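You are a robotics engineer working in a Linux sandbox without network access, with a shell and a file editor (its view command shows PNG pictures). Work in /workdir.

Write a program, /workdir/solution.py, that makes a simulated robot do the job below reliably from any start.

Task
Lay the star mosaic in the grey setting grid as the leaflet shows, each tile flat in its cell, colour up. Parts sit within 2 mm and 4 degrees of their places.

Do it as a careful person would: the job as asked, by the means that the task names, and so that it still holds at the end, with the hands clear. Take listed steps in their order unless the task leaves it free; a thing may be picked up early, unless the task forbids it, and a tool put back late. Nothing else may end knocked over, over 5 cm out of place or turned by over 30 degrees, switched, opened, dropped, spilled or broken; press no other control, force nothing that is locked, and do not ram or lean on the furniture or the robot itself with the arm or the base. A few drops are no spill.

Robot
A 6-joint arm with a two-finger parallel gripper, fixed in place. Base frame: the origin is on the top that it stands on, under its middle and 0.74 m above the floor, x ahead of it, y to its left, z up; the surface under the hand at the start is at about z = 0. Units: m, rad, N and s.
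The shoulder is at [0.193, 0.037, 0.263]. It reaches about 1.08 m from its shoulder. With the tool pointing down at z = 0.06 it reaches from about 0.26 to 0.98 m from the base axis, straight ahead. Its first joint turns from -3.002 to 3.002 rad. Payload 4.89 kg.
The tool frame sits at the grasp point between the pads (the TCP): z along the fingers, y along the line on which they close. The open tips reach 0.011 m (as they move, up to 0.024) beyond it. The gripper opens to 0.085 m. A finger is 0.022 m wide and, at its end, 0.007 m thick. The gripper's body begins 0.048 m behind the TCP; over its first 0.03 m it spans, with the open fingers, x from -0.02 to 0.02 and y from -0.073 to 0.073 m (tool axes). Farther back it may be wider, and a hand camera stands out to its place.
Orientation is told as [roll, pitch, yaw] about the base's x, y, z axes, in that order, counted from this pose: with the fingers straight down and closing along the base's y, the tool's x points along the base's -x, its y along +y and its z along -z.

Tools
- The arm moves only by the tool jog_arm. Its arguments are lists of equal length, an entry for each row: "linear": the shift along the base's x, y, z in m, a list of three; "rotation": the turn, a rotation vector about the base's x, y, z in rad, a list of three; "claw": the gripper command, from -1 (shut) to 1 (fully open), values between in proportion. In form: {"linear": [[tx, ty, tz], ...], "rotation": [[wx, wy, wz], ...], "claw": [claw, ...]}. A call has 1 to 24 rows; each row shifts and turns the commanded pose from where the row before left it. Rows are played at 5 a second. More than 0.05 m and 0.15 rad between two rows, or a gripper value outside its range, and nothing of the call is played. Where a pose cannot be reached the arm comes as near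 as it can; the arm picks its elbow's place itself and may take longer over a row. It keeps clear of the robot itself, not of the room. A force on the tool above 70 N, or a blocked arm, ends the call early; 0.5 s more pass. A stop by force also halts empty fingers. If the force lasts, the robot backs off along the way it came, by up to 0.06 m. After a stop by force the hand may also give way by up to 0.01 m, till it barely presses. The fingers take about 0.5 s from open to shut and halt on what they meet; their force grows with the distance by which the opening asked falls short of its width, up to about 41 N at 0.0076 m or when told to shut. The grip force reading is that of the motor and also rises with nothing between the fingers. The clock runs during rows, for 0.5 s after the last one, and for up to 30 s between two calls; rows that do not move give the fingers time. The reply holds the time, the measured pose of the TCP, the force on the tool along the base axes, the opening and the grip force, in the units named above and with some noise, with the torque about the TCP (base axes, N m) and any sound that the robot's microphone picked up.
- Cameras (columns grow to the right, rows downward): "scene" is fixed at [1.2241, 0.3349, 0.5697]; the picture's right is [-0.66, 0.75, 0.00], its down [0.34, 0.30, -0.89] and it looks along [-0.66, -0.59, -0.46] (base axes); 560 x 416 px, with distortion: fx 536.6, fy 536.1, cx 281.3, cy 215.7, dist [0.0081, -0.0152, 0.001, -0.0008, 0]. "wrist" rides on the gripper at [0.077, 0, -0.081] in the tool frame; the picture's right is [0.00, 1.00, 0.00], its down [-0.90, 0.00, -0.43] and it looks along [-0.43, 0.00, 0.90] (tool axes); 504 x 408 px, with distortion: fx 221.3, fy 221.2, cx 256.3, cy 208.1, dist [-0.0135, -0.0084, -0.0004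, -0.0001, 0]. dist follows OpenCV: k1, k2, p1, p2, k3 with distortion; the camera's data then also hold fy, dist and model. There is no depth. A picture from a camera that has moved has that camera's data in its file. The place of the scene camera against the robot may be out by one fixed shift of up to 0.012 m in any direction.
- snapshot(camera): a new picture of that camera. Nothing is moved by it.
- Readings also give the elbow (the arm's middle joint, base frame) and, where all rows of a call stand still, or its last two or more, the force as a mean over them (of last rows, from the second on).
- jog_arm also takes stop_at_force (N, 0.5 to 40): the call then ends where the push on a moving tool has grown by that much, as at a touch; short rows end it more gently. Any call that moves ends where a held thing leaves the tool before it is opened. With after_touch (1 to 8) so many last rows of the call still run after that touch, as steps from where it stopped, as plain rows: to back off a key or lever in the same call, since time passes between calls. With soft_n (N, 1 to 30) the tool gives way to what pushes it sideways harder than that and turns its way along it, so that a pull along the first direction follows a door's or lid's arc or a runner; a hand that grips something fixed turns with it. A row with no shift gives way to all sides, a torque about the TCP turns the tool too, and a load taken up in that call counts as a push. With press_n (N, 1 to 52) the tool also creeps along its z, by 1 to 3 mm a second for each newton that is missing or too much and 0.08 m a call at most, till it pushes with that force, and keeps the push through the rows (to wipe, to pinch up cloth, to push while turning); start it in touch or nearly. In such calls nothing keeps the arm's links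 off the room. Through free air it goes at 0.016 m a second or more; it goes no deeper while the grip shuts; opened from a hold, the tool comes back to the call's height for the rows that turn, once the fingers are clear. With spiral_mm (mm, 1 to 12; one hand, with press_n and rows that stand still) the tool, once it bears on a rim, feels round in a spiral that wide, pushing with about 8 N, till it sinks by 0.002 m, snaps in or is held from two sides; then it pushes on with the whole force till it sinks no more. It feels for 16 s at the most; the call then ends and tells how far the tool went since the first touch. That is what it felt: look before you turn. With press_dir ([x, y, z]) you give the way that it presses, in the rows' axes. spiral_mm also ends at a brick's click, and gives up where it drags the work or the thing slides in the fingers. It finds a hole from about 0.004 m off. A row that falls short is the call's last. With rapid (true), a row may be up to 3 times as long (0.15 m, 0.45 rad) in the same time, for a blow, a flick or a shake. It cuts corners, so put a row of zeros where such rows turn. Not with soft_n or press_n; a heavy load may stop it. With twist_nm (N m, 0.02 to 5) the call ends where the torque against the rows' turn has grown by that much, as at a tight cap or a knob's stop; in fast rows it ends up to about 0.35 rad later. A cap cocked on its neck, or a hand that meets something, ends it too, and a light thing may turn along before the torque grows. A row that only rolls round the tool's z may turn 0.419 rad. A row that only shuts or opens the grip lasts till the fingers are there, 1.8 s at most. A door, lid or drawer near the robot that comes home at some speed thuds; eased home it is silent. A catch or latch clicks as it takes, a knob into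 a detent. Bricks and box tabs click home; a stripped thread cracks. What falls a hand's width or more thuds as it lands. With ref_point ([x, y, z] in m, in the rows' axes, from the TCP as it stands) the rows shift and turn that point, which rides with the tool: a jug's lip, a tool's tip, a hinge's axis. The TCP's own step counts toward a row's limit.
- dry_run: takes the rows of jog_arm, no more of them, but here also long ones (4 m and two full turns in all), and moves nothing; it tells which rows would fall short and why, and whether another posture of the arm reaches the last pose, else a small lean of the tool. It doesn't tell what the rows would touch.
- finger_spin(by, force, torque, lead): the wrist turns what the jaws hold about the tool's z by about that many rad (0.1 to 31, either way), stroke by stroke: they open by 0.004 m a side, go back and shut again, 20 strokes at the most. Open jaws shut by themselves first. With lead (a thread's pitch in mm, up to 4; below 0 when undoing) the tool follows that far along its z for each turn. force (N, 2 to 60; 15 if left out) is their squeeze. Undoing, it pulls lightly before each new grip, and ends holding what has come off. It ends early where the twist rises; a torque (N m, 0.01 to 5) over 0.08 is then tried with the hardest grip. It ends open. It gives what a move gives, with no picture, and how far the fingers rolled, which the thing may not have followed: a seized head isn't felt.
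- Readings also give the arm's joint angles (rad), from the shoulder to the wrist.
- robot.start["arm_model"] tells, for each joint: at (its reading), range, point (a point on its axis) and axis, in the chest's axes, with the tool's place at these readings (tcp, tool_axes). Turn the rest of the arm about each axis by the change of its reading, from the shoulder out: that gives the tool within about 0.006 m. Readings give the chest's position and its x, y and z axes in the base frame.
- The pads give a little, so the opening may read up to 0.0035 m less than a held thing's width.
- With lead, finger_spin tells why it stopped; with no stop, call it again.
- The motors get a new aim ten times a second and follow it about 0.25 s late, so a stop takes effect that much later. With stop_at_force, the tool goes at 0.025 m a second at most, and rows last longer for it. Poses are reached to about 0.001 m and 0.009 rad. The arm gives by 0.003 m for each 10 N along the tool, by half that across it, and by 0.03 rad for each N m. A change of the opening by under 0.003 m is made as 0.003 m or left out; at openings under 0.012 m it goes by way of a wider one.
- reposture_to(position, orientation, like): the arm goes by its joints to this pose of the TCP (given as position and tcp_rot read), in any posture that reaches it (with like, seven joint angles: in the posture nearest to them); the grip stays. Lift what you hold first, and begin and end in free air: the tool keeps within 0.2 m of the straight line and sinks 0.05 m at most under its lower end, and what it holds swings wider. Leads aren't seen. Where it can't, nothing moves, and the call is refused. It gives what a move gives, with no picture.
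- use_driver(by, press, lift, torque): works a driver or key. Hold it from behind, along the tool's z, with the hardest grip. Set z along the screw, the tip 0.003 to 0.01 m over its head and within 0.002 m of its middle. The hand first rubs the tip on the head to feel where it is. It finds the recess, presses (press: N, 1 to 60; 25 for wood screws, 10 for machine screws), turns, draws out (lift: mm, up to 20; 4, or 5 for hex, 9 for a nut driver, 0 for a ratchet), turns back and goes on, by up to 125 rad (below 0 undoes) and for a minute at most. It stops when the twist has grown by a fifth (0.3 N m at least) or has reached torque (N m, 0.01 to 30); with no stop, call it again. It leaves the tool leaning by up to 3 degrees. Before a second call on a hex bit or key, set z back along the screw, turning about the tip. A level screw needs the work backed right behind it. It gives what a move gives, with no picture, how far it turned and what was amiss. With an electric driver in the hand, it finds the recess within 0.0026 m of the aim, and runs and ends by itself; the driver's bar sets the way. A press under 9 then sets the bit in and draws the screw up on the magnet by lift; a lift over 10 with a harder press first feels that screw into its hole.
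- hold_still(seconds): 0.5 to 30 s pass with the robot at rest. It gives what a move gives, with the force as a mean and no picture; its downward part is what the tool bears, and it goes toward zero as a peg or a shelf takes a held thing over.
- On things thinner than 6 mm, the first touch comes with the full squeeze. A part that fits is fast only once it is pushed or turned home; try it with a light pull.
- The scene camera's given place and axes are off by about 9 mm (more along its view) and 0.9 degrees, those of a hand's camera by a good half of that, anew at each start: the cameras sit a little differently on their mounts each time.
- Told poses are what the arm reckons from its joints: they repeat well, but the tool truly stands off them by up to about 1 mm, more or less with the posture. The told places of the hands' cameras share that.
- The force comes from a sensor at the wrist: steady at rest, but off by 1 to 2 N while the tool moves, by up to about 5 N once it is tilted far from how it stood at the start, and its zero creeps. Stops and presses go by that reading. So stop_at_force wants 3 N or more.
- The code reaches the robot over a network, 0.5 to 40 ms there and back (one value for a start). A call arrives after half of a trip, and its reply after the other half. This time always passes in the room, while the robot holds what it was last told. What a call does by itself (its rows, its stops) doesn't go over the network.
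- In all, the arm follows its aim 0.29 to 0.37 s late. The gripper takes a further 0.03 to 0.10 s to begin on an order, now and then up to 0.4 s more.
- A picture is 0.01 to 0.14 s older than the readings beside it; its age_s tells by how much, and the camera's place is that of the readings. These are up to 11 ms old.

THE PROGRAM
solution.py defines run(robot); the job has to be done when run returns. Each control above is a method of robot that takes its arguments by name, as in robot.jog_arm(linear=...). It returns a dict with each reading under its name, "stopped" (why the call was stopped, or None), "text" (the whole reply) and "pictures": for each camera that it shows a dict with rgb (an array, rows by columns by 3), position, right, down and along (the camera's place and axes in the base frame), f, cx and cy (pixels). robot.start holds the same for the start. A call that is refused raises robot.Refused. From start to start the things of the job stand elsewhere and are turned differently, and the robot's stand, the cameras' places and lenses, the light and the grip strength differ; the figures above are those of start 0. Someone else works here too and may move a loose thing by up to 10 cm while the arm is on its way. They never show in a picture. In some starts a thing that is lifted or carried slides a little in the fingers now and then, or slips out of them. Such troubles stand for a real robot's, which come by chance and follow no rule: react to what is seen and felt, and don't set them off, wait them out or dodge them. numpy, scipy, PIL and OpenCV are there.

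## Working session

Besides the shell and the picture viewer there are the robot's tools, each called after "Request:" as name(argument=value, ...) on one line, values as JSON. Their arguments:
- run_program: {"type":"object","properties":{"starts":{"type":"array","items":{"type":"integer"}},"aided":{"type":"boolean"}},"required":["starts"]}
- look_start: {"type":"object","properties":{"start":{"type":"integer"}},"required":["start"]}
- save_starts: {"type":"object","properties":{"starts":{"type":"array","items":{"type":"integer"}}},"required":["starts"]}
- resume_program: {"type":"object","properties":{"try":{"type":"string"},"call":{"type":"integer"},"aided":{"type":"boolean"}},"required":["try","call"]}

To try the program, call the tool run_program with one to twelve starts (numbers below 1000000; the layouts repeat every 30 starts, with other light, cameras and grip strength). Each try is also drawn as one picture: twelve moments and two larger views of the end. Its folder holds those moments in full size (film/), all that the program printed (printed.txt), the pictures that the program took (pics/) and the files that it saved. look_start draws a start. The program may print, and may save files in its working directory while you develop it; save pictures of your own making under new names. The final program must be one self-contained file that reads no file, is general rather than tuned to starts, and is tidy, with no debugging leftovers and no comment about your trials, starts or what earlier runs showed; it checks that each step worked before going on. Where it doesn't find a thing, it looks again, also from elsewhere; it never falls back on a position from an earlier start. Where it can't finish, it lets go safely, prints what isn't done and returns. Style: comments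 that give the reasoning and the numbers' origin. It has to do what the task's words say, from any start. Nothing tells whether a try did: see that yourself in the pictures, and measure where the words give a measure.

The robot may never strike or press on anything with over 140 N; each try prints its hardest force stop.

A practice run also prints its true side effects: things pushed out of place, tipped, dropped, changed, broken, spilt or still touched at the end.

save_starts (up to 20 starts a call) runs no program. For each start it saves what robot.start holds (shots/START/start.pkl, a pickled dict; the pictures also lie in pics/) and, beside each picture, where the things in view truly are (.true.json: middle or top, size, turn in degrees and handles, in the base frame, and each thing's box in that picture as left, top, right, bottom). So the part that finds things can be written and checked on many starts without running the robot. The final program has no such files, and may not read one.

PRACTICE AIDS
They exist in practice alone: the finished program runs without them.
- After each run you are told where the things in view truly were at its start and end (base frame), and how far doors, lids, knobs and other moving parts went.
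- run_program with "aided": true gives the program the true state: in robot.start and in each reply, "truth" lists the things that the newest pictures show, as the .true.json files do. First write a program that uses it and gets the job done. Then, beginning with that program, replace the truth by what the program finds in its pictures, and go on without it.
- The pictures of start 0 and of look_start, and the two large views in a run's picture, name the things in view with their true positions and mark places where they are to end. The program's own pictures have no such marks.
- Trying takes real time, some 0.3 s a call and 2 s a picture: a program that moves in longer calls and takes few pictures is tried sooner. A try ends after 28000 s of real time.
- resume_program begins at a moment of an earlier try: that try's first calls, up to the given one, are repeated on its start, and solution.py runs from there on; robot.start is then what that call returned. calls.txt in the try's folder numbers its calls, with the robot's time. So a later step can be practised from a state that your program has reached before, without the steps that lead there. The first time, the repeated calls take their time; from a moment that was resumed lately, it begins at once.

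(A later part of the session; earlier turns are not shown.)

```bash
cd /workdir; sed -n 1,310p parts/80_job.py
```

```text
# ---------------------------------------------------------------- the job
STAND_OFF = 0.065           # from here the camera has the whole tile ahead of the fingers
HOVER = TILE_THICK + 0.005  # a tile this far over its seat clears its neighbours
PATIENCE = 30               # rounds in a row without a tile laid before giving up


class Job:
    """Picks the tiles and sets them. `tile`, `grasp` and `held` tell what is in the hand."""

    def __init__(self, robot):
        self.arm = Arm(robot)
        self.scene = Scene(self.arm)
        self.tile = self.grasp = self.held = None
        self.seated = None      # the level at which the finger tips meet a laid tile
        self.barred = []        # poses and postures for setting that the robot has declined
        self.last_seen = {}     # for each kind, where a search for it begins
        self.looks = 0          # looks for a missing tile since the last one was laid
        # A picture that gives a fit nothing to work on is a setback like any other.
        self.setbacks = (Trouble, robot.Refused, ValueError, IndexError, QhullError, cv2.error)

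    def prepare(self, start):
        arm, scene = self.arm, self.scene
        views = [View(start["pictures"]["scene"], start),
                 View(start["pictures"]["wrist"], start, arm.mount)]
        arm.move([Pose(arm.pose.R, at_height(arm.pose.p, max(arm.pose.p[2], 0.38)))])
        views.append(scene.find_grid())
        scene.find_leaflet(views)
        for tries_left in (2, 1, 0):
            try:
                views = scene.calibrate()
                self.gauge_fingers()
                break
            except self.setbacks:
                dbg_trouble()  #DEV
                if not tries_left:
                    raise
                arm.rise()
                scene.find_grid()
        scene.survey()
        scene.measure_leaflet(views + scene.surveys)
        dbg("mount", np.round(arm.mount, 4), np.round(scene.grid.p, 4), np.round(turn_of(scene.grid.R), 4))  #DEV
        dbg([[round(float(t.trust), 2) for t in scene.tiles if t.kind is k] for k in KINDS])  #DEV

    def gauge_fingers(self):
        """Views alone leave the camera's height over the finger tips unsure by a millimetre.
        Settle it by both seeing and touching the floor of a square cell."""
        arm, scene = self.arm, self.scene
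        for cell, grip in itertools.product(SQUARE.cells, SQUARE.grips):
            floor = Pose((cell @ grip.frame).R, at_height(cell.p, 0))
            tool = scene.grid @ floor @ tool_at(TOOL_DOWN, np.zeros(3), PROBE_OPENING)
            if arm.travel(tool.shifted(0.045 * UP), OUTWARD, PROBE_OPENING, [tool]):
                break
        else:
            raise Trouble("the floor of the grid cannot be reached")
        if not scene.refit_grid(arm.look(), scene.grid, [], (3, 2, 1.5), 0.003):
            raise Trouble("the grid is not where it was seen")
        level = self.feel_level((scene.grid @ floor).p, 0.005)
        error = level - (scene.grid @ floor).p[2]
        dbg("gauge %.2f level %.1f" % (1000 * error, 1000 * level))  #DEV
        arm.move([tool.shifted(0.045 * UP)], step=0.02)
        # A rib would be 4 mm too high, the wooden base 5 mm too low.
        if abs(error) > 0.002 or not scene.refit_grid(arm.look(), scene.grid, [], (3, 2, 1.5), 0.003):
            raise Trouble("the grid is not where it was seen")
        arm.mount[3:] -= error * CAMERA_ON_TOOL.R[2]
        scene.floor, self.seated = level, level + TILE_THICK

    def feel_level(self, point, depth):
        """The height at which the closed finger tips meet something, down to `depth` under
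        this point. The tool is upright and near by."""
        arm = self.arm
        tool = tool_at(arm.aim.R, point, PROBE_OPENING)
        # The tips reach farther as they close, so they first get 9 mm over the point.
        above = Pose(tool.R, at_height(tool.p, max(arm.aim.p[2], tool.p[2] + 0.009)))
        if np.linalg.norm(above.p - arm.aim.p) > 0.002:
            arm.move([Pose(tool.R, at_height(arm.aim.p, above.p[2])), above], step=0.02)
        if above.p[2] < tool.p[2] + 0.03:
            arm.grip(PROBE_OPENING)
        if not arm.feel(tool.shifted(-depth * UP), PROBE_OPENING, depth + 0.007):
            raise Trouble("nothing is to be felt where a face should be")
        return arm.pose.p[2] - tip_reach(PROBE_OPENING)

    # ------------------------------------------------------------ picking
    def settings(self, kind, held, width, posture):
        """The ways to set a tile that is held so, by the arm's model, the handiest first:
        (number of the cell, the tile's pose in the grid's frame)."""
        arm, ways = self.arm, []
        outline = np.vstack([arm.outline(width), held(kind.solid)])
        for index, same in itertools.product(self.scene.free_cells(kind), kind.alike):
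            seat = kind.cells[index] @ same
            tool = self.scene.grid @ seat @ held.inverse()
            if any(side == posture and np.linalg.norm(tool.p - pose.p) < 0.01
                   and np.linalg.norm(turn_of(tool.R @ pose.R.T)) < 0.2
                   for pose, side in self.barred):
                continue
            joints = [arm.clear_joints(pose, posture, outline)
                      for pose in (tool, tool.shifted(0.04 * UP))]
            if joints[0] is not None and joints[1] is not None:
                ways.append((abs(joints[0][5] - arm.joints[5]), index, seat))
        return [way[1:] for way in sorted(ways, key=lambda way: way[0])]

    def setting_grasps(self, kind, posture):
        return [grasp for grasp in upright_grasps(kind)
                if self.settings(kind, grasp.held, grasp.width, posture)]

    def plans(self, tile):
        """Grasps and postures for this tile, the best first. Each failure changes the choice."""
        arm = self.arm
        if tile.flat and tile.failures % 3 < 2:
            for posture in (arm.posture, -arm.posture):
                grasps = sorted(self.setting_grasps(tile.kind, posture),
                                key=lambda grasp: -np.trace((tile.pose @ grasp.tool).R @ arm.aim.R.T))
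                yield from ((grasp, posture) for grasp in np.roll(grasps, -tile.failures))
        random = np.random.default_rng(tile.failures)
        grasps = sorted(fetching_grasps(tile),
                        key=lambda grasp: grasp.cost + 0.2 * tile.failures * random.random())
        yield from ((grasp, posture) for posture in (OUTWARD, INWARD) for grasp in grasps)

    def stand_over(self, tile):
        """Go to where the best grasp that is free and in reach begins. Returns it, or None."""
        arm = self.arm
        # A neighbour may have been moved; in the end only touch can rule a grasp out.
        solids = self.scene.solids(tile)[:None if tile.failures % 6 < 4 else 2 + len(self.scene.laid)]
        clutter = [fence(solid, 0.001) for solid in solids]
        for grasp, posture in self.plans(tile):
            tool = tile.pose @ grasp.tool
            # In a tight place, and at every other try, the fingers open 3 mm less to each side.
            openings = [opening for opening in (grasp.opening, grasp.opening - 0.006)
                        if grasp.has_room(tool, opening, clutter)]
            if openings:
                opening = openings[tile.failures % len(openings)]
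                if arm.travel(tool.shifted(-STAND_OFF * tool.R[:, 2]), posture, opening, [tool]):
                    grasp.opening = opening
                    return grasp
        return None

    def study(self, tile):
        """Look at the tile from close by till its pose is sure. One view will do for a flat
        tile whose height is going to be felt; else it takes two from different sides.
        Returns the last view, or None if the tile is gone."""
        arm, scene, views, count = self.arm, self.scene, [], 0
        grasp = self.stand_over(tile)
        simple = grasp and grasp.upright and not tile.failures
        view = arm.look() if grasp else scene.look_at(tile.pose.p, 0.2)
        for _ in range(4):
            if view is None:
                break
            views.append(view)
            expected = tile.pose.p
            count = scene.measure(tile, views[-3:])
            if count and np.linalg.norm(tile.pose.p - expected) > 0.03:
                views, count = views[-1:], 1
            elif count > 1 or count and simple and tile.flat and not scene.over_grid(tile.pose.p):
                break
            taken = np.array([unit(view.camera.p - tile.pose.p) for view in views])
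            face = tile.pose.R[:, 2] if count else UP
            view = (scene.look_at(tile.pose.p, 0.2, wanted=lambda sight:
                                  (taken @ sight).max() < 0.9 and sight @ face > 0.45)
                    or scene.look_at(tile.pose.p, 0.2,
                                     wanted=lambda sight: (taken @ sight).max() < 0.96))
        return views[-1] if count else None

    def pressing_poses(self, tile, clutter):
        """Free poses of the tool, with the arm's posture, in which the lowest edge of the
        closed tips is on the tile."""
        arm, tips = self.arm, PROBE_TIPS
        outline = arm.outline(PROBE_OPENING)
        for axes, top in itertools.product(self.scene.tool_axes(tile.pose.p), tile.tops()):
            weights = np.exp(-tips @ axes[2] / 0.001)
            tool = Pose(axes, top - axes @ (weights @ tips) / weights.sum())
            if tool(HAND_BULK)[:, 2].min() > HAND_FLOOR and clearance(tool(outline), clutter) > 0:
                yield from ((tool, posture) for posture in (arm.posture, -arm.posture) if all(
                    arm.clear_joints(tool.shifted(-back * axes[:, 2]), posture, outline) is not None
                    for back in (0, 0.05)))

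    def drag(self, tile):
        """Slide a tile that is hard to get at into the open, with the finger tips on top."""
        arm, scene, kind = self.arm, self.scene, tile.kind
        tile.failures += 1
        clutter = [fence(solid, 0.001) for solid in scene.solids(tile)]
        tools = list(itertools.islice(self.pressing_poses(tile, clutter), 150))
        ways = sorted(itertools.product(scene.ways_out(tile)[:8], tools),
                      key=lambda way: way[1][1] != arm.posture)
        for shift, (tool, posture) in ways:
            above, end = tool.shifted(0.008 * UP), tool.shifted(shift)
            if clearance(end(HAND_BULK), clutter) > 0 and arm.travel(
                    above.shifted(-0.05 * tool.R[:, 2]), posture, PROBE_OPENING, [above, tool, end]):
                break
        else:
            raise Trouble(f"a {kind.name} cannot be reached")
        # The face lies no lower than that of a tile on the table.
        depth = np.clip(tool(PROBE_TIPS)[:, 2].min() - 0.012, 0.004, 0.016)
        if not (arm.feel(above) or arm.feel(tool.shifted(-depth * UP), slow=0.024)):
            raise Trouble(f"the {kind.name} is not to be felt")
        level = arm.pose(PROBE_TIPS)[:, 2].min()
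        if scene.over_grid(tile.pose.p) and level < scene.floor + RIB_HIGH + 0.002:
            scene.tiles.remove(tile)
            raise Trouble(f"what looked like a {kind.name} is a part of the grid")
        if scene.over_grid(tool.p, PAD_HALF) and abs(level - scene.floor + WOOD_BELOW) < 0.001:
            raise Trouble("the fingers have met the base of the grid")
        # The arm gives 3 mm to 10 N, so this presses with about 5 N; the pads grip better
        # than the table does. A stop at 7 N is too weak to move the grid.
        start = arm.aim.shifted(-0.0015 * UP)
        arm.move([start])
        dbg("  drag", np.round(1000 * shift), "tilt %.0f" % np.degrees(tool.tilt), "touch %.1f level %.1f" % (1000 * (arm.pose.p[2] - tool.p[2]), 1000 * level), arm.force)  #DEV
        stopped = arm.play(arm.rows([start, start.shifted(shift)], 0.006), stop_at_force=7)
        dbg("  dragged", stopped, np.round(1000 * (arm.pose.p - start.p)), arm.force)  #DEV
        tile.pose = tile.pose.shifted(at_height(arm.pose.p - start.p, 0))
        arm.rise()

    def pick(self, tile, grasp, view):
        """Take the tile that `view` showed, from where this grasp begins, and lift it."""
        arm, scene, kind = self.arm, self.scene, tile.kind
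        tile.failures += 1
        if grasp.upright:
            # A picture tells the height only roughly, and with it the place along its ray.
            # No face lies lower than that of a tile on the table.
            seen = tile.pose.p[2]
            error = self.feel_level(tile.pose.p, np.clip(seen - 0.013, 0.004, 0.016)) - seen
            pose, fit = refine_tile([view], [scene.hidden(view, kind)], kind,
                                    tile.pose.shifted(error * view.rise(tile.pose.p)),
                                    LYING * [1, 1, 1, 1, 1, 0.001], (2.5, 1.5))
            dbg("  felt %.1f top %.1f fit %.2f" % (1000 * error, 1000 * (seen + error), fit))  #DEV
            if fit < 0.5:
                raise Trouble(f"the {kind.name} is not at the height at which it was seen")
            tile.pose = levelled(pose)
            arm.move([(tile.pose @ grasp.tool).shifted((PINCH + 0.004) * UP)], grasp.opening)
        tool = tile.pose @ grasp.tool
        if arm.feel(tool, slow=0.02):
            # The tips go 1.5 mm farther as they close, so the tool makes room for that.
            if (tool.p - arm.pose.p) @ tool.R[:, 2] > grasp.give:
                raise Trouble(f"a finger met something beside the {kind.name}")
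            arm.move([arm.aim.shifted(-0.0015 * tool.R[:, 2])])
        # Asking for 9 mm less than the width gives the full squeeze.
        arm.grip(grasp.width - 0.009)
        dbg("  grip", "up" * grasp.upright, arm.posture, "cost %.2f" % grasp.cost, arm.opening, arm.reading["grip_force"], np.round(1000 * (tool.inverse() @ arm.pose).p, 1), "tilt %.0f" % np.degrees(tool.tilt))  #DEV
        if abs(arm.opening - grasp.width) > (0.002 if grasp.upright else 0.007):
            raise Trouble(f"the fingers did not close on the sides of the {kind.name}")
        # The pads centre the tile between them; along them it stays where it was.
        missed = (arm.pose.inverse() @ tile.pose).p - grasp.tool.inverse().p
        self.take(tile, grasp, grasp.held.shifted(missed * [1, 0, 1]))

    def take(self, tile, grasp, held):
        """Lift the tile that the fingers have closed on."""
        self.tile, self.grasp = tile, grasp
        self.scene.tiles.remove(tile)
        self.hold(held)
        self.arm.rise(0.004)
        self.check_grip()

    def hold(self, held):
        """A tile is carried just over the others, so that it lands gently if it slips. It
        still clears them by 5 mm if it sags by 0.1 rad."""
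        arm, kind, self.held = self.arm, self.tile.kind, held
        arm.load, arm.level = np.zeros((0, 3)), TRAVEL_Z
        if held:
            highest = max(self.seated, np.vstack(self.scene.solids())[:, 2].max())
            arm.load, arm.level = held(kind.solid), highest + 0.005 + 0.1 * kind.radius

    def gripping(self):
        return self.arm.opening > self.arm.asked + 0.003 and self.arm.reading["grip_force"] > 8

    def check_grip(self):
        if not self.gripping():
            raise Trouble(f"the {self.tile.kind.name} has slipped out of the fingers")

    def let_go(self, opening=None):
        """Open the fingers; the tile is then a loose one again, about where it was held."""
        self.tile.pose, self.tile.failures = levelled(self.arm.pose @ self.held), 0
        self.scene.enter(self.tile)
        self.hold(None)
        self.arm.grip(opening or self.arm.opening + 0.006)

    # ------------------------------------------------------------ setting
    def measure_held(self, view):
        """Measure the tile in the hand. Returns whether it is still held well for setting."""
        kind, hidden = self.tile.kind, grown(view.hand, 2)
        # Touch gave its height in the fingers and the pads give its turn. If it has slid
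        # since, then along the pads and round the line on which they close.
        in_tool = np.kron(np.eye(2), self.held.R)
        (firm, firm_fit), (loose, loose_fit) = (
            refine_tile([view], [hidden], kind, view.tool @ self.held, np.diag(spread) @ in_tool, reaches)
            for spread, reaches in (((0.005, 0.005, 0.008, 0.0015, 0.0015, 0.0002), (5, 2.5, 1.5)),
                                    ((0.005, 0.1, 0.008, 0.003, 0.0015, 0.003), (8, 5, 2.5, 1.5))))
        d, e = (view.tool @ self.held).inverse() @ firm, firm.inverse() @ loose  #DEV
        dbg("  held %.2f" % firm_fit, np.round(d.p * 1000, 2), "%.1f" % (1000 * turn_of(d.R)[2]), "loose %.2f" % loose_fit, np.round(self.held.R @ e.p * 1000, 1), np.round(np.degrees(self.held.R @ turn_of(e.R)), 1))  #DEV
        pose, fit = (loose, loose_fit) if loose_fit > firm_fit + 0.12 else (firm, firm_fit)
        self.hold(view.tool.inverse() @ pose)
        return fit > 0.5 and self.held.tilt < np.radians(8)

    def hover(self):
        """Bring the held tile over a free cell. Returns the cell's number and the tile's pose
        in it, or None if the tile, as it is held, cannot be brought to any."""
        arm = self.arm
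        for index, seat in self.settings(self.tile.kind, self.held, self.grasp.width, arm.posture):
            tool = self.scene.grid @ seat @ self.held.inverse()
            if arm.travel(tool.shifted(HOVER * UP), arm.posture, None, [tool]):
                self.check_grip()
                return index, seat
            self.barred.append((tool, arm.posture))
        return None

    def set_down(self):
        """Let the held tile go into a free cell. Returns the cell's number, or None if the
        tile has to be taken anew for that."""
        arm, scene = self.arm, self.scene
        for _ in range(3):
            setting = self.hover()
            if setting is None:
```

```bash
cd /workdir; sed -n 310,620p parts/80_job.py
```

```text
            if setting is None:
                return None
            index, seat = setting
            view = arm.look()
            if not self.measure_held(view):
                return None
            before = scene.grid @ seat  #DEV
            if not scene.check_grid(view, [view.tool(arm.load)]):
                continue
            dbg("  cell", index, np.round(1000 * ((scene.grid @ seat).p - before.p), 2))  #DEV
            tool = scene.grid @ seat @ self.held.inverse()
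            tool = self.inject(tool)  #DEV
            arm.move([tool.shifted((HOVER - 0.002) * UP)])
            touched = arm.feel(tool.shifted(-0.001 * UP), slow=HOVER)
            self.check_grip()
            dbg("  stop", touched, np.round(1000 * (arm.pose.p - tool.p), 2), "%.1f" % (1000 * turn_of(arm.pose.R @ tool.R.T)[2]))  #DEV
            # The finger tips have to get down to the neighbours' faces at least.
            if arm.pose.p[2] - tip_reach(arm.opening) < self.seated + 0.0025:
                self.let_go()
                return index
            arm.move([tool.shifted(HOVER * UP)], step=0.02)
        return None

    def inject(self, tool):  #DEV
        return tool  #DEV

    def lies_flat(self, kind, index):
        """Feel whether a tile lies flat in this cell: one that rests on a rib is at least
        2 mm too high in its middle. The tool is upright and near by."""
        middle = at_height(self.scene.cell(kind, index).p, self.seated)
        raised = self.feel_level(middle, 0.004) - self.seated
        dbg("  SEAT %.1f" % (1000 * raised), "RAISED" * int(raised > .001))  #DEV
        self.arm.rise()
        return -0.002 < raised < 0.001

    def confirm(self, tile, index):
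        if not self.lies_flat(tile.kind, index):
            raise Trouble(f"the {tile.kind.name} does not lie flat in its cell")
        self.scene.tiles.remove(tile)
        self.scene.laid.append((tile.kind, index))
        self.looks = 0

    def reach_over(self, kind, pose):
        """Bring the closed fingers upright over a tile that lies flat in this pose."""
        arm = self.arm
        for posture, grip in itertools.product((arm.posture, -arm.posture), kind.grips):
            tool = tool_at((pose @ grip.frame).R @ TOOL_DOWN, pose.p, PROBE_OPENING)
            if arm.travel(tool.shifted(0.04 * UP), posture, PROBE_OPENING, [tool]):
                return
        raise Trouble(f"the {kind.name} cannot be reached")

    def push_home(self, tile, index, view):
        """Slide a tile that lies just beside its cell into it, with the finger tips on its face."""
        arm, scene, kind = self.arm, self.scene, tile.kind
        tile.failures += 1
        if not scene.check_grid(view, [tile.solid]):
            raise Trouble("the grid has been moved")
        lying = levelled(tile.pose)
        seat = max((scene.cell(kind, index) @ same for same in kind.alike),
                   key=lambda seat: np.trace(seat.R @ lying.R.T))
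        self.reach_over(kind, lying)
        level = self.feel_level(lying.p, lying.p[2] - self.seated + 0.004)
        if level < self.seated + 0.001:
            return
        # The tips, 11 mm to each side, meet a leaning face above its middle. It is the
        # tile's back that has to come over the cell.
        error = level - 0.011 * tile.pose.tilt - lying.p[2]
        back = tile.pose(-TILE_THICK * UP) + error * view.rise(lying.p)
        shift = at_height(seat.p - back, 0)
        twist = turn_of(seat.R @ lying.R.T)[2]
        dbg("  push", np.round(1000 * shift, 1), "%.1f deg" % np.degrees(twist), "level %.1f" % (1000 * (level - self.seated)))  #DEV
        # The arm and the pads give by about a millimetre before the tile follows.
        target = Pose(turn_z(twist) @ arm.aim.R, arm.aim.p + shift + 0.001 * unit(shift))
        arm.play(np.vstack([np.zeros((4, 6)), arm.rows([arm.aim, target], 0.001, 0.02)]), press_n=8)

    def take_out(self, tile, cell, view):
        """A bar on its side in its cell stands 2 mm over its neighbours, too little for the
        pads. But if the hand leans outward, the inner finger's edge dips into the joint."""
        arm, scene, lean = self.arm, self.scene, 0.4
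        tile.failures += 1
        if not scene.check_grid(view, [tile.solid]):
            raise Trouble("the grid has been moved")
        outward = cell.R[:, 1] * np.sign(cell.R[:, 1] @ (cell.p - scene.grid.p))
        # That finger's end rests on the neighbours' edge, 13.5 mm from the middle of the tips.
        tips = at_height(cell.p + 0.0015 * outward, self.seated - 0.0135 * np.tan(lean))
        for posture, grip in itertools.product((arm.posture, -arm.posture), BAR.grips):
            axes = turn(lean * np.cross(UP, outward)) @ (cell @ grip.frame).R @ TOOL_DOWN
            tool = tool_at(axes, tips + 0.002 * axes[:, 2], TILE_THICK)
            if arm.travel(tool.shifted(-0.04 * axes[:, 2]), posture, TILE_THICK + 0.01, [tool]):
                break
        else:
            return self.drag(tile)
        arm.feel(tool)
        # The pads pull the bar flush, for which there is no room in the cell. So the squeeze
        # stays light till it is out.
        arm.grip(TILE_THICK - 0.0015)
        dbg("  take out", arm.opening, arm.reading["grip_force"], arm.force)  #DEV
        arm.move([arm.aim.shifted(-0.012 * axes[:, 2])], step=0.002)
        arm.grip(TILE_THICK - 0.009)
        dbg("  taken", arm.opening, arm.reading["grip_force"], arm.force)  #DEV
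        if not self.gripping():
            raise Trouble("the bar has stayed in its cell")
        # Its face is against one of the pads, and its middle is 4 mm beyond the tips.
        face = np.array([0, np.sign(tile.pose.R[:, 2] @ axes[:, 1]), 0])
        flush = np.column_stack([(1, 0, 0), np.cross(face, (1, 0, 0)), face])
        held = Pose(flush, (tip_reach(TILE_THICK) + 0.004) * UP + TILE_THICK / 2 * face)
        self.take(tile, Grasp(held.inverse(), held.inverse(), TILE_THICK, cost=1), held)
        self.park()

    # ------------------------------------------------------------ parking
    def handy(self, grasps, pose):
        """Whether one of these grasps takes a tile from this pose, even if it lies 3 cm off."""
        arm = self.arm
        return any(all(arm.clear_joints((pose @ grasp.tool).shifted(off), posture,
                                        arm.outline(grasp.opening)) is not None
                       for off in box((-0.02, 0.02), (-0.02, 0.02), (STAND_OFF,)))
                   for grasp, posture in grasps)

    def parking_poses(self, lowering):
        """Poses of the tool that stand the held tile on a free spot of the table, from which
        it can be taken upright; each with the pose that the hand draws back to."""
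        arm, scene, kind = self.arm, self.scene, self.tile.kind
        axes = turn_z(turn_of(arm.aim.R @ lowering.axes.T)[2]) @ lowering.axes
        solid = arm.load @ axes.T
        start = Pose(axes, -at_height(solid.mean(0), solid[:, 2].min()))
        path, lying = lowering.release(start)
        hand = np.vstack([pose(arm.outline(opening)) for pose in (start, path[-1])
                          for opening in (self.grasp.width, lowering.opening)])
        # A leaning hand needs room as well wherever it comes as low as a board.
        low = hand[(hand[:, 2] < BOARD_THICK + 0.003) & lowering.rolled]
        grasps = [(grasp, posture) for posture in (OUTWARD, INWARD)
                  for grasp in self.setting_grasps(kind, posture) if lying.R[2, 2] > 0.9]
        clutter = [fence(solid, 0.001) for solid in scene.solids()]
        for point, yaw in scene.free_places(np.vstack([lying(kind.rim), lying(kind.solid), low]),
                                            arm.pose.p):
            place = flat_pose(point, yaw)
            if clearance(place(hand), clutter) > 0 and (not grasps or self.handy(grasps, place @ lying)):
                yield place @ start, place @ path[-1].shifted(-0.04 * axes[:, 2])

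    def park(self):
        """Lay the held tile down on a free spot, face up or a quarter turn nearer to that."""
        arm, tile = self.arm, self.tile
        lowering = Lowering(tile.kind, self.held, self.grasp.width)
        shunned = [tile.pose.p]
        for tool, away in self.parking_poses(lowering):
            point, above = (tool @ self.held).p, tool.shifted(arm.level * UP)
            if (any(np.linalg.norm(point - other) < 0.06 for other in shunned)
                    or not arm.travel(above, arm.posture, None, [tool, away])):
                continue
            self.check_grip()
            touched = arm.feel(tool.shifted(-0.008 * UP), slow=0.025)
            self.check_grip()
            dbg("  park", np.round(point, 3), touched, "%.1f" % (1000 * (arm.pose.p[2] - tool.p[2])), "tilt %.0f" % np.degrees(tool.tilt), "face %.0f" % np.degrees(angle_of((tool @ self.held).R[2, 2])), "R" * lowering.rolled)  #DEV
            # The spot may be on a board; higher than that, something lies in the way.
            if touched and arm.pose.p[2] < tool.p[2] + BOARD_THICK + 0.006 * len(shunned):
                path, lying = lowering.release(arm.aim)
                self.let_go(min(lowering.opening, self.grasp.width + 0.005))
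                tile.pose = lying
                if lowering.rolled:
                    arm.play(arm.rows([arm.aim] + path, 0.002), stop_at_force=8)
                else:
                    arm.grip(lowering.opening)
                return arm.rise()
            shunned.append(point)
            arm.move([above])
        self.scene.survey()
        raise Trouble(f"there is no place to put the {tile.kind.name} down")

    # ------------------------------------------------------------ the whole
    def choose(self, kind):
        """The next tile of this kind: first one that lies on the grid, else the surest. If none
        is known, go round the lookouts, twice at the most, from where the last one was."""
        scene = self.scene
        lookouts = scene.lookouts(self.last_seen.get(kind, scene.grid.p), UNDER_SLAB)
        while not (tiles := [tile for tile in scene.tiles if tile.kind is kind]):
            rounds, number = divmod(self.looks, len(lookouts))
            if rounds == 2:
                raise Stuck(f"no further {kind.name} is to be found")
            self.looks += 1
            if view := scene.look_at(lookouts[number], 0.4 - 0.1 * rounds):
                scene.note_tiles(view, [kind], lookouts[number], 0.35)
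                scene.note_bodies(view, kind, lookouts[number], 0.35)
        return max(tiles, key=lambda tile: tile.trust * (1 + 2 * scene.over_grid(tile.pose.p))
                   - 0.15 * tile.failures)

    def find(self, kind):
        """The next tile of this kind, measured, and the view of it."""
        while True:
            tile = self.choose(kind)
            dbg("%s at %s t=%.0f" % (kind.name, np.round(tile.pose.p, 3), self.arm.reading["t"]), "f%d" % tile.failures, "%.2f" % tile.trust)  #DEV
            if self.looks == 0:
                self.last_seen[kind] = tile.pose.p
            if view := self.study(tile):
                return tile, view
            dbg("  GONE")  #DEV
            self.scene.tiles.remove(tile)

    def lay_one(self, kind):
        tile, view = self.find(kind)
        if tile.failures:
            self.scene.note_tiles(view, KINDS, tile.pose.p, 0.12)
        index = self.scene.cell_near(tile)
        if index is not None and tile.failures % 4 < 3:
            self.push_home(tile, index, view)
        elif tile.failures % 6 == 2 or not (grasp := self.stand_over(tile)):
            cell = self.scene.cell_holding(tile)
            return self.take_out(tile, cell, view) if cell else self.drag(tile)
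        else:
            self.pick(tile, grasp, view)
            index = self.set_down() if self.grasp.upright else None
        if index is None:
            self.park()
        else:
            self.confirm(tile, index)

    def recover(self):
        """Make the hand free and clear again. A tile that it has lost is sought under it."""
        arm, scene = self.arm, self.scene
        arm.grip(arm.asked if self.held else arm.opening + 0.006)
        if self.held and not self.gripping():
            place = (arm.pose @ self.held).p
            self.let_go()
            scene.fallen.add(self.tile.kind)
            rest = FLOOR_Z + RIB_HIGH if scene.over_grid(place) else BOARD_THICK / 2
            self.tile.pose.p = at_height(place, rest + TILE_THICK)
        arm.rise()
        if self.held:
            self.park()

    def inspect(self):
        """Look at the mosaic. A tile that is not seen in its cell counts as loose again. The
        dark joints blur the outlines, so one that only seems a little off is first felt."""
        scene = self.scene
        view = scene.look_at(scene.grid.p, 0.23)
        if not (view and scene.check_grid(view)):
            raise Trouble("the mosaic is not to be seen where it was")
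        for kind, index in list(scene.laid):
            cell = scene.cell(kind, index)
            pose, fit = refine_tile([view], [grown(view.hand, 2)], kind, cell,
                                    LYING * [1, 1, 0.3, 0.5, 0.5, 0.01], (2.5, 1.5))
            off = cell.inverse() @ pose
            dbg("  inspect %s %d %.2f %.1f %.1f" % (kind.name[0], index, fit, 1000 * np.linalg.norm(off.p), np.degrees(turn_of(off.R)[2])))  #DEV
            # The task allows 2 mm and 4 degrees.
            if fit < 0.3 or np.linalg.norm(off.p) > 0.002 or abs(turn_of(off.R)[2]) > np.radians(4):
                scene.laid.remove((kind, index))
                tile = Tile(kind, cell, 1.0)
                scene.enter(tile)
                if fit >= 0.3:
                    self.reach_over(kind, cell)
                    self.confirm(tile, index)
        scene.look_at(scene.grid.p, 0.3)        # this leaves the hand well clear of it

    def missing(self):
        return [kind for kind in KINDS if self.scene.free_cells(kind)]

    def lay_all(self):
        """Lay the kinds in the leaflet's order, each one fully before the next."""
        most, idle, troubled = 0, 0, False
        while idle < PATIENCE:
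            try:
                if troubled:
                    self.recover()
                    troubled = False
                if self.missing():
                    self.lay_one(self.missing()[0])
                else:
                    self.inspect()
                    if not self.missing():
                        return
            except self.setbacks:
                dbg_trouble()  #DEV
                troubled = True
            idle = 0 if len(self.scene.laid) > most else idle + 1
            most = max(most, len(self.scene.laid))
        raise Stuck("trying again does not help")

    def give_up(self):
        """Leave the hand empty and clear: if there is no free spot, a held tile is lowered
        where it is till it rests on something."""
        arm = self.arm
        with contextlib.suppress(Stuck, *self.setbacks):
            if self.seated:
                self.recover()
        with contextlib.suppress(*self.setbacks):
            if self.held:
                drop = arm.aim(arm.load)[:, 2].min()
                arm.feel(arm.aim.shifted(-drop * UP), slow=0.06)
                self.let_go()
            arm.rise()


def run(robot):
    job = Job(robot)
    try:
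        job.prepare(robot.start)
        job.lay_all()
        print("The mosaic is laid.")
    except (Stuck, *job.setbacks) as reason:
        job.give_up()
        print(f"Stopped, as {reason}. Not laid:", ", ".join(
            f"{len(job.scene.free_cells(kind))} x {kind.name}" for kind in job.missing()) or "none")
```

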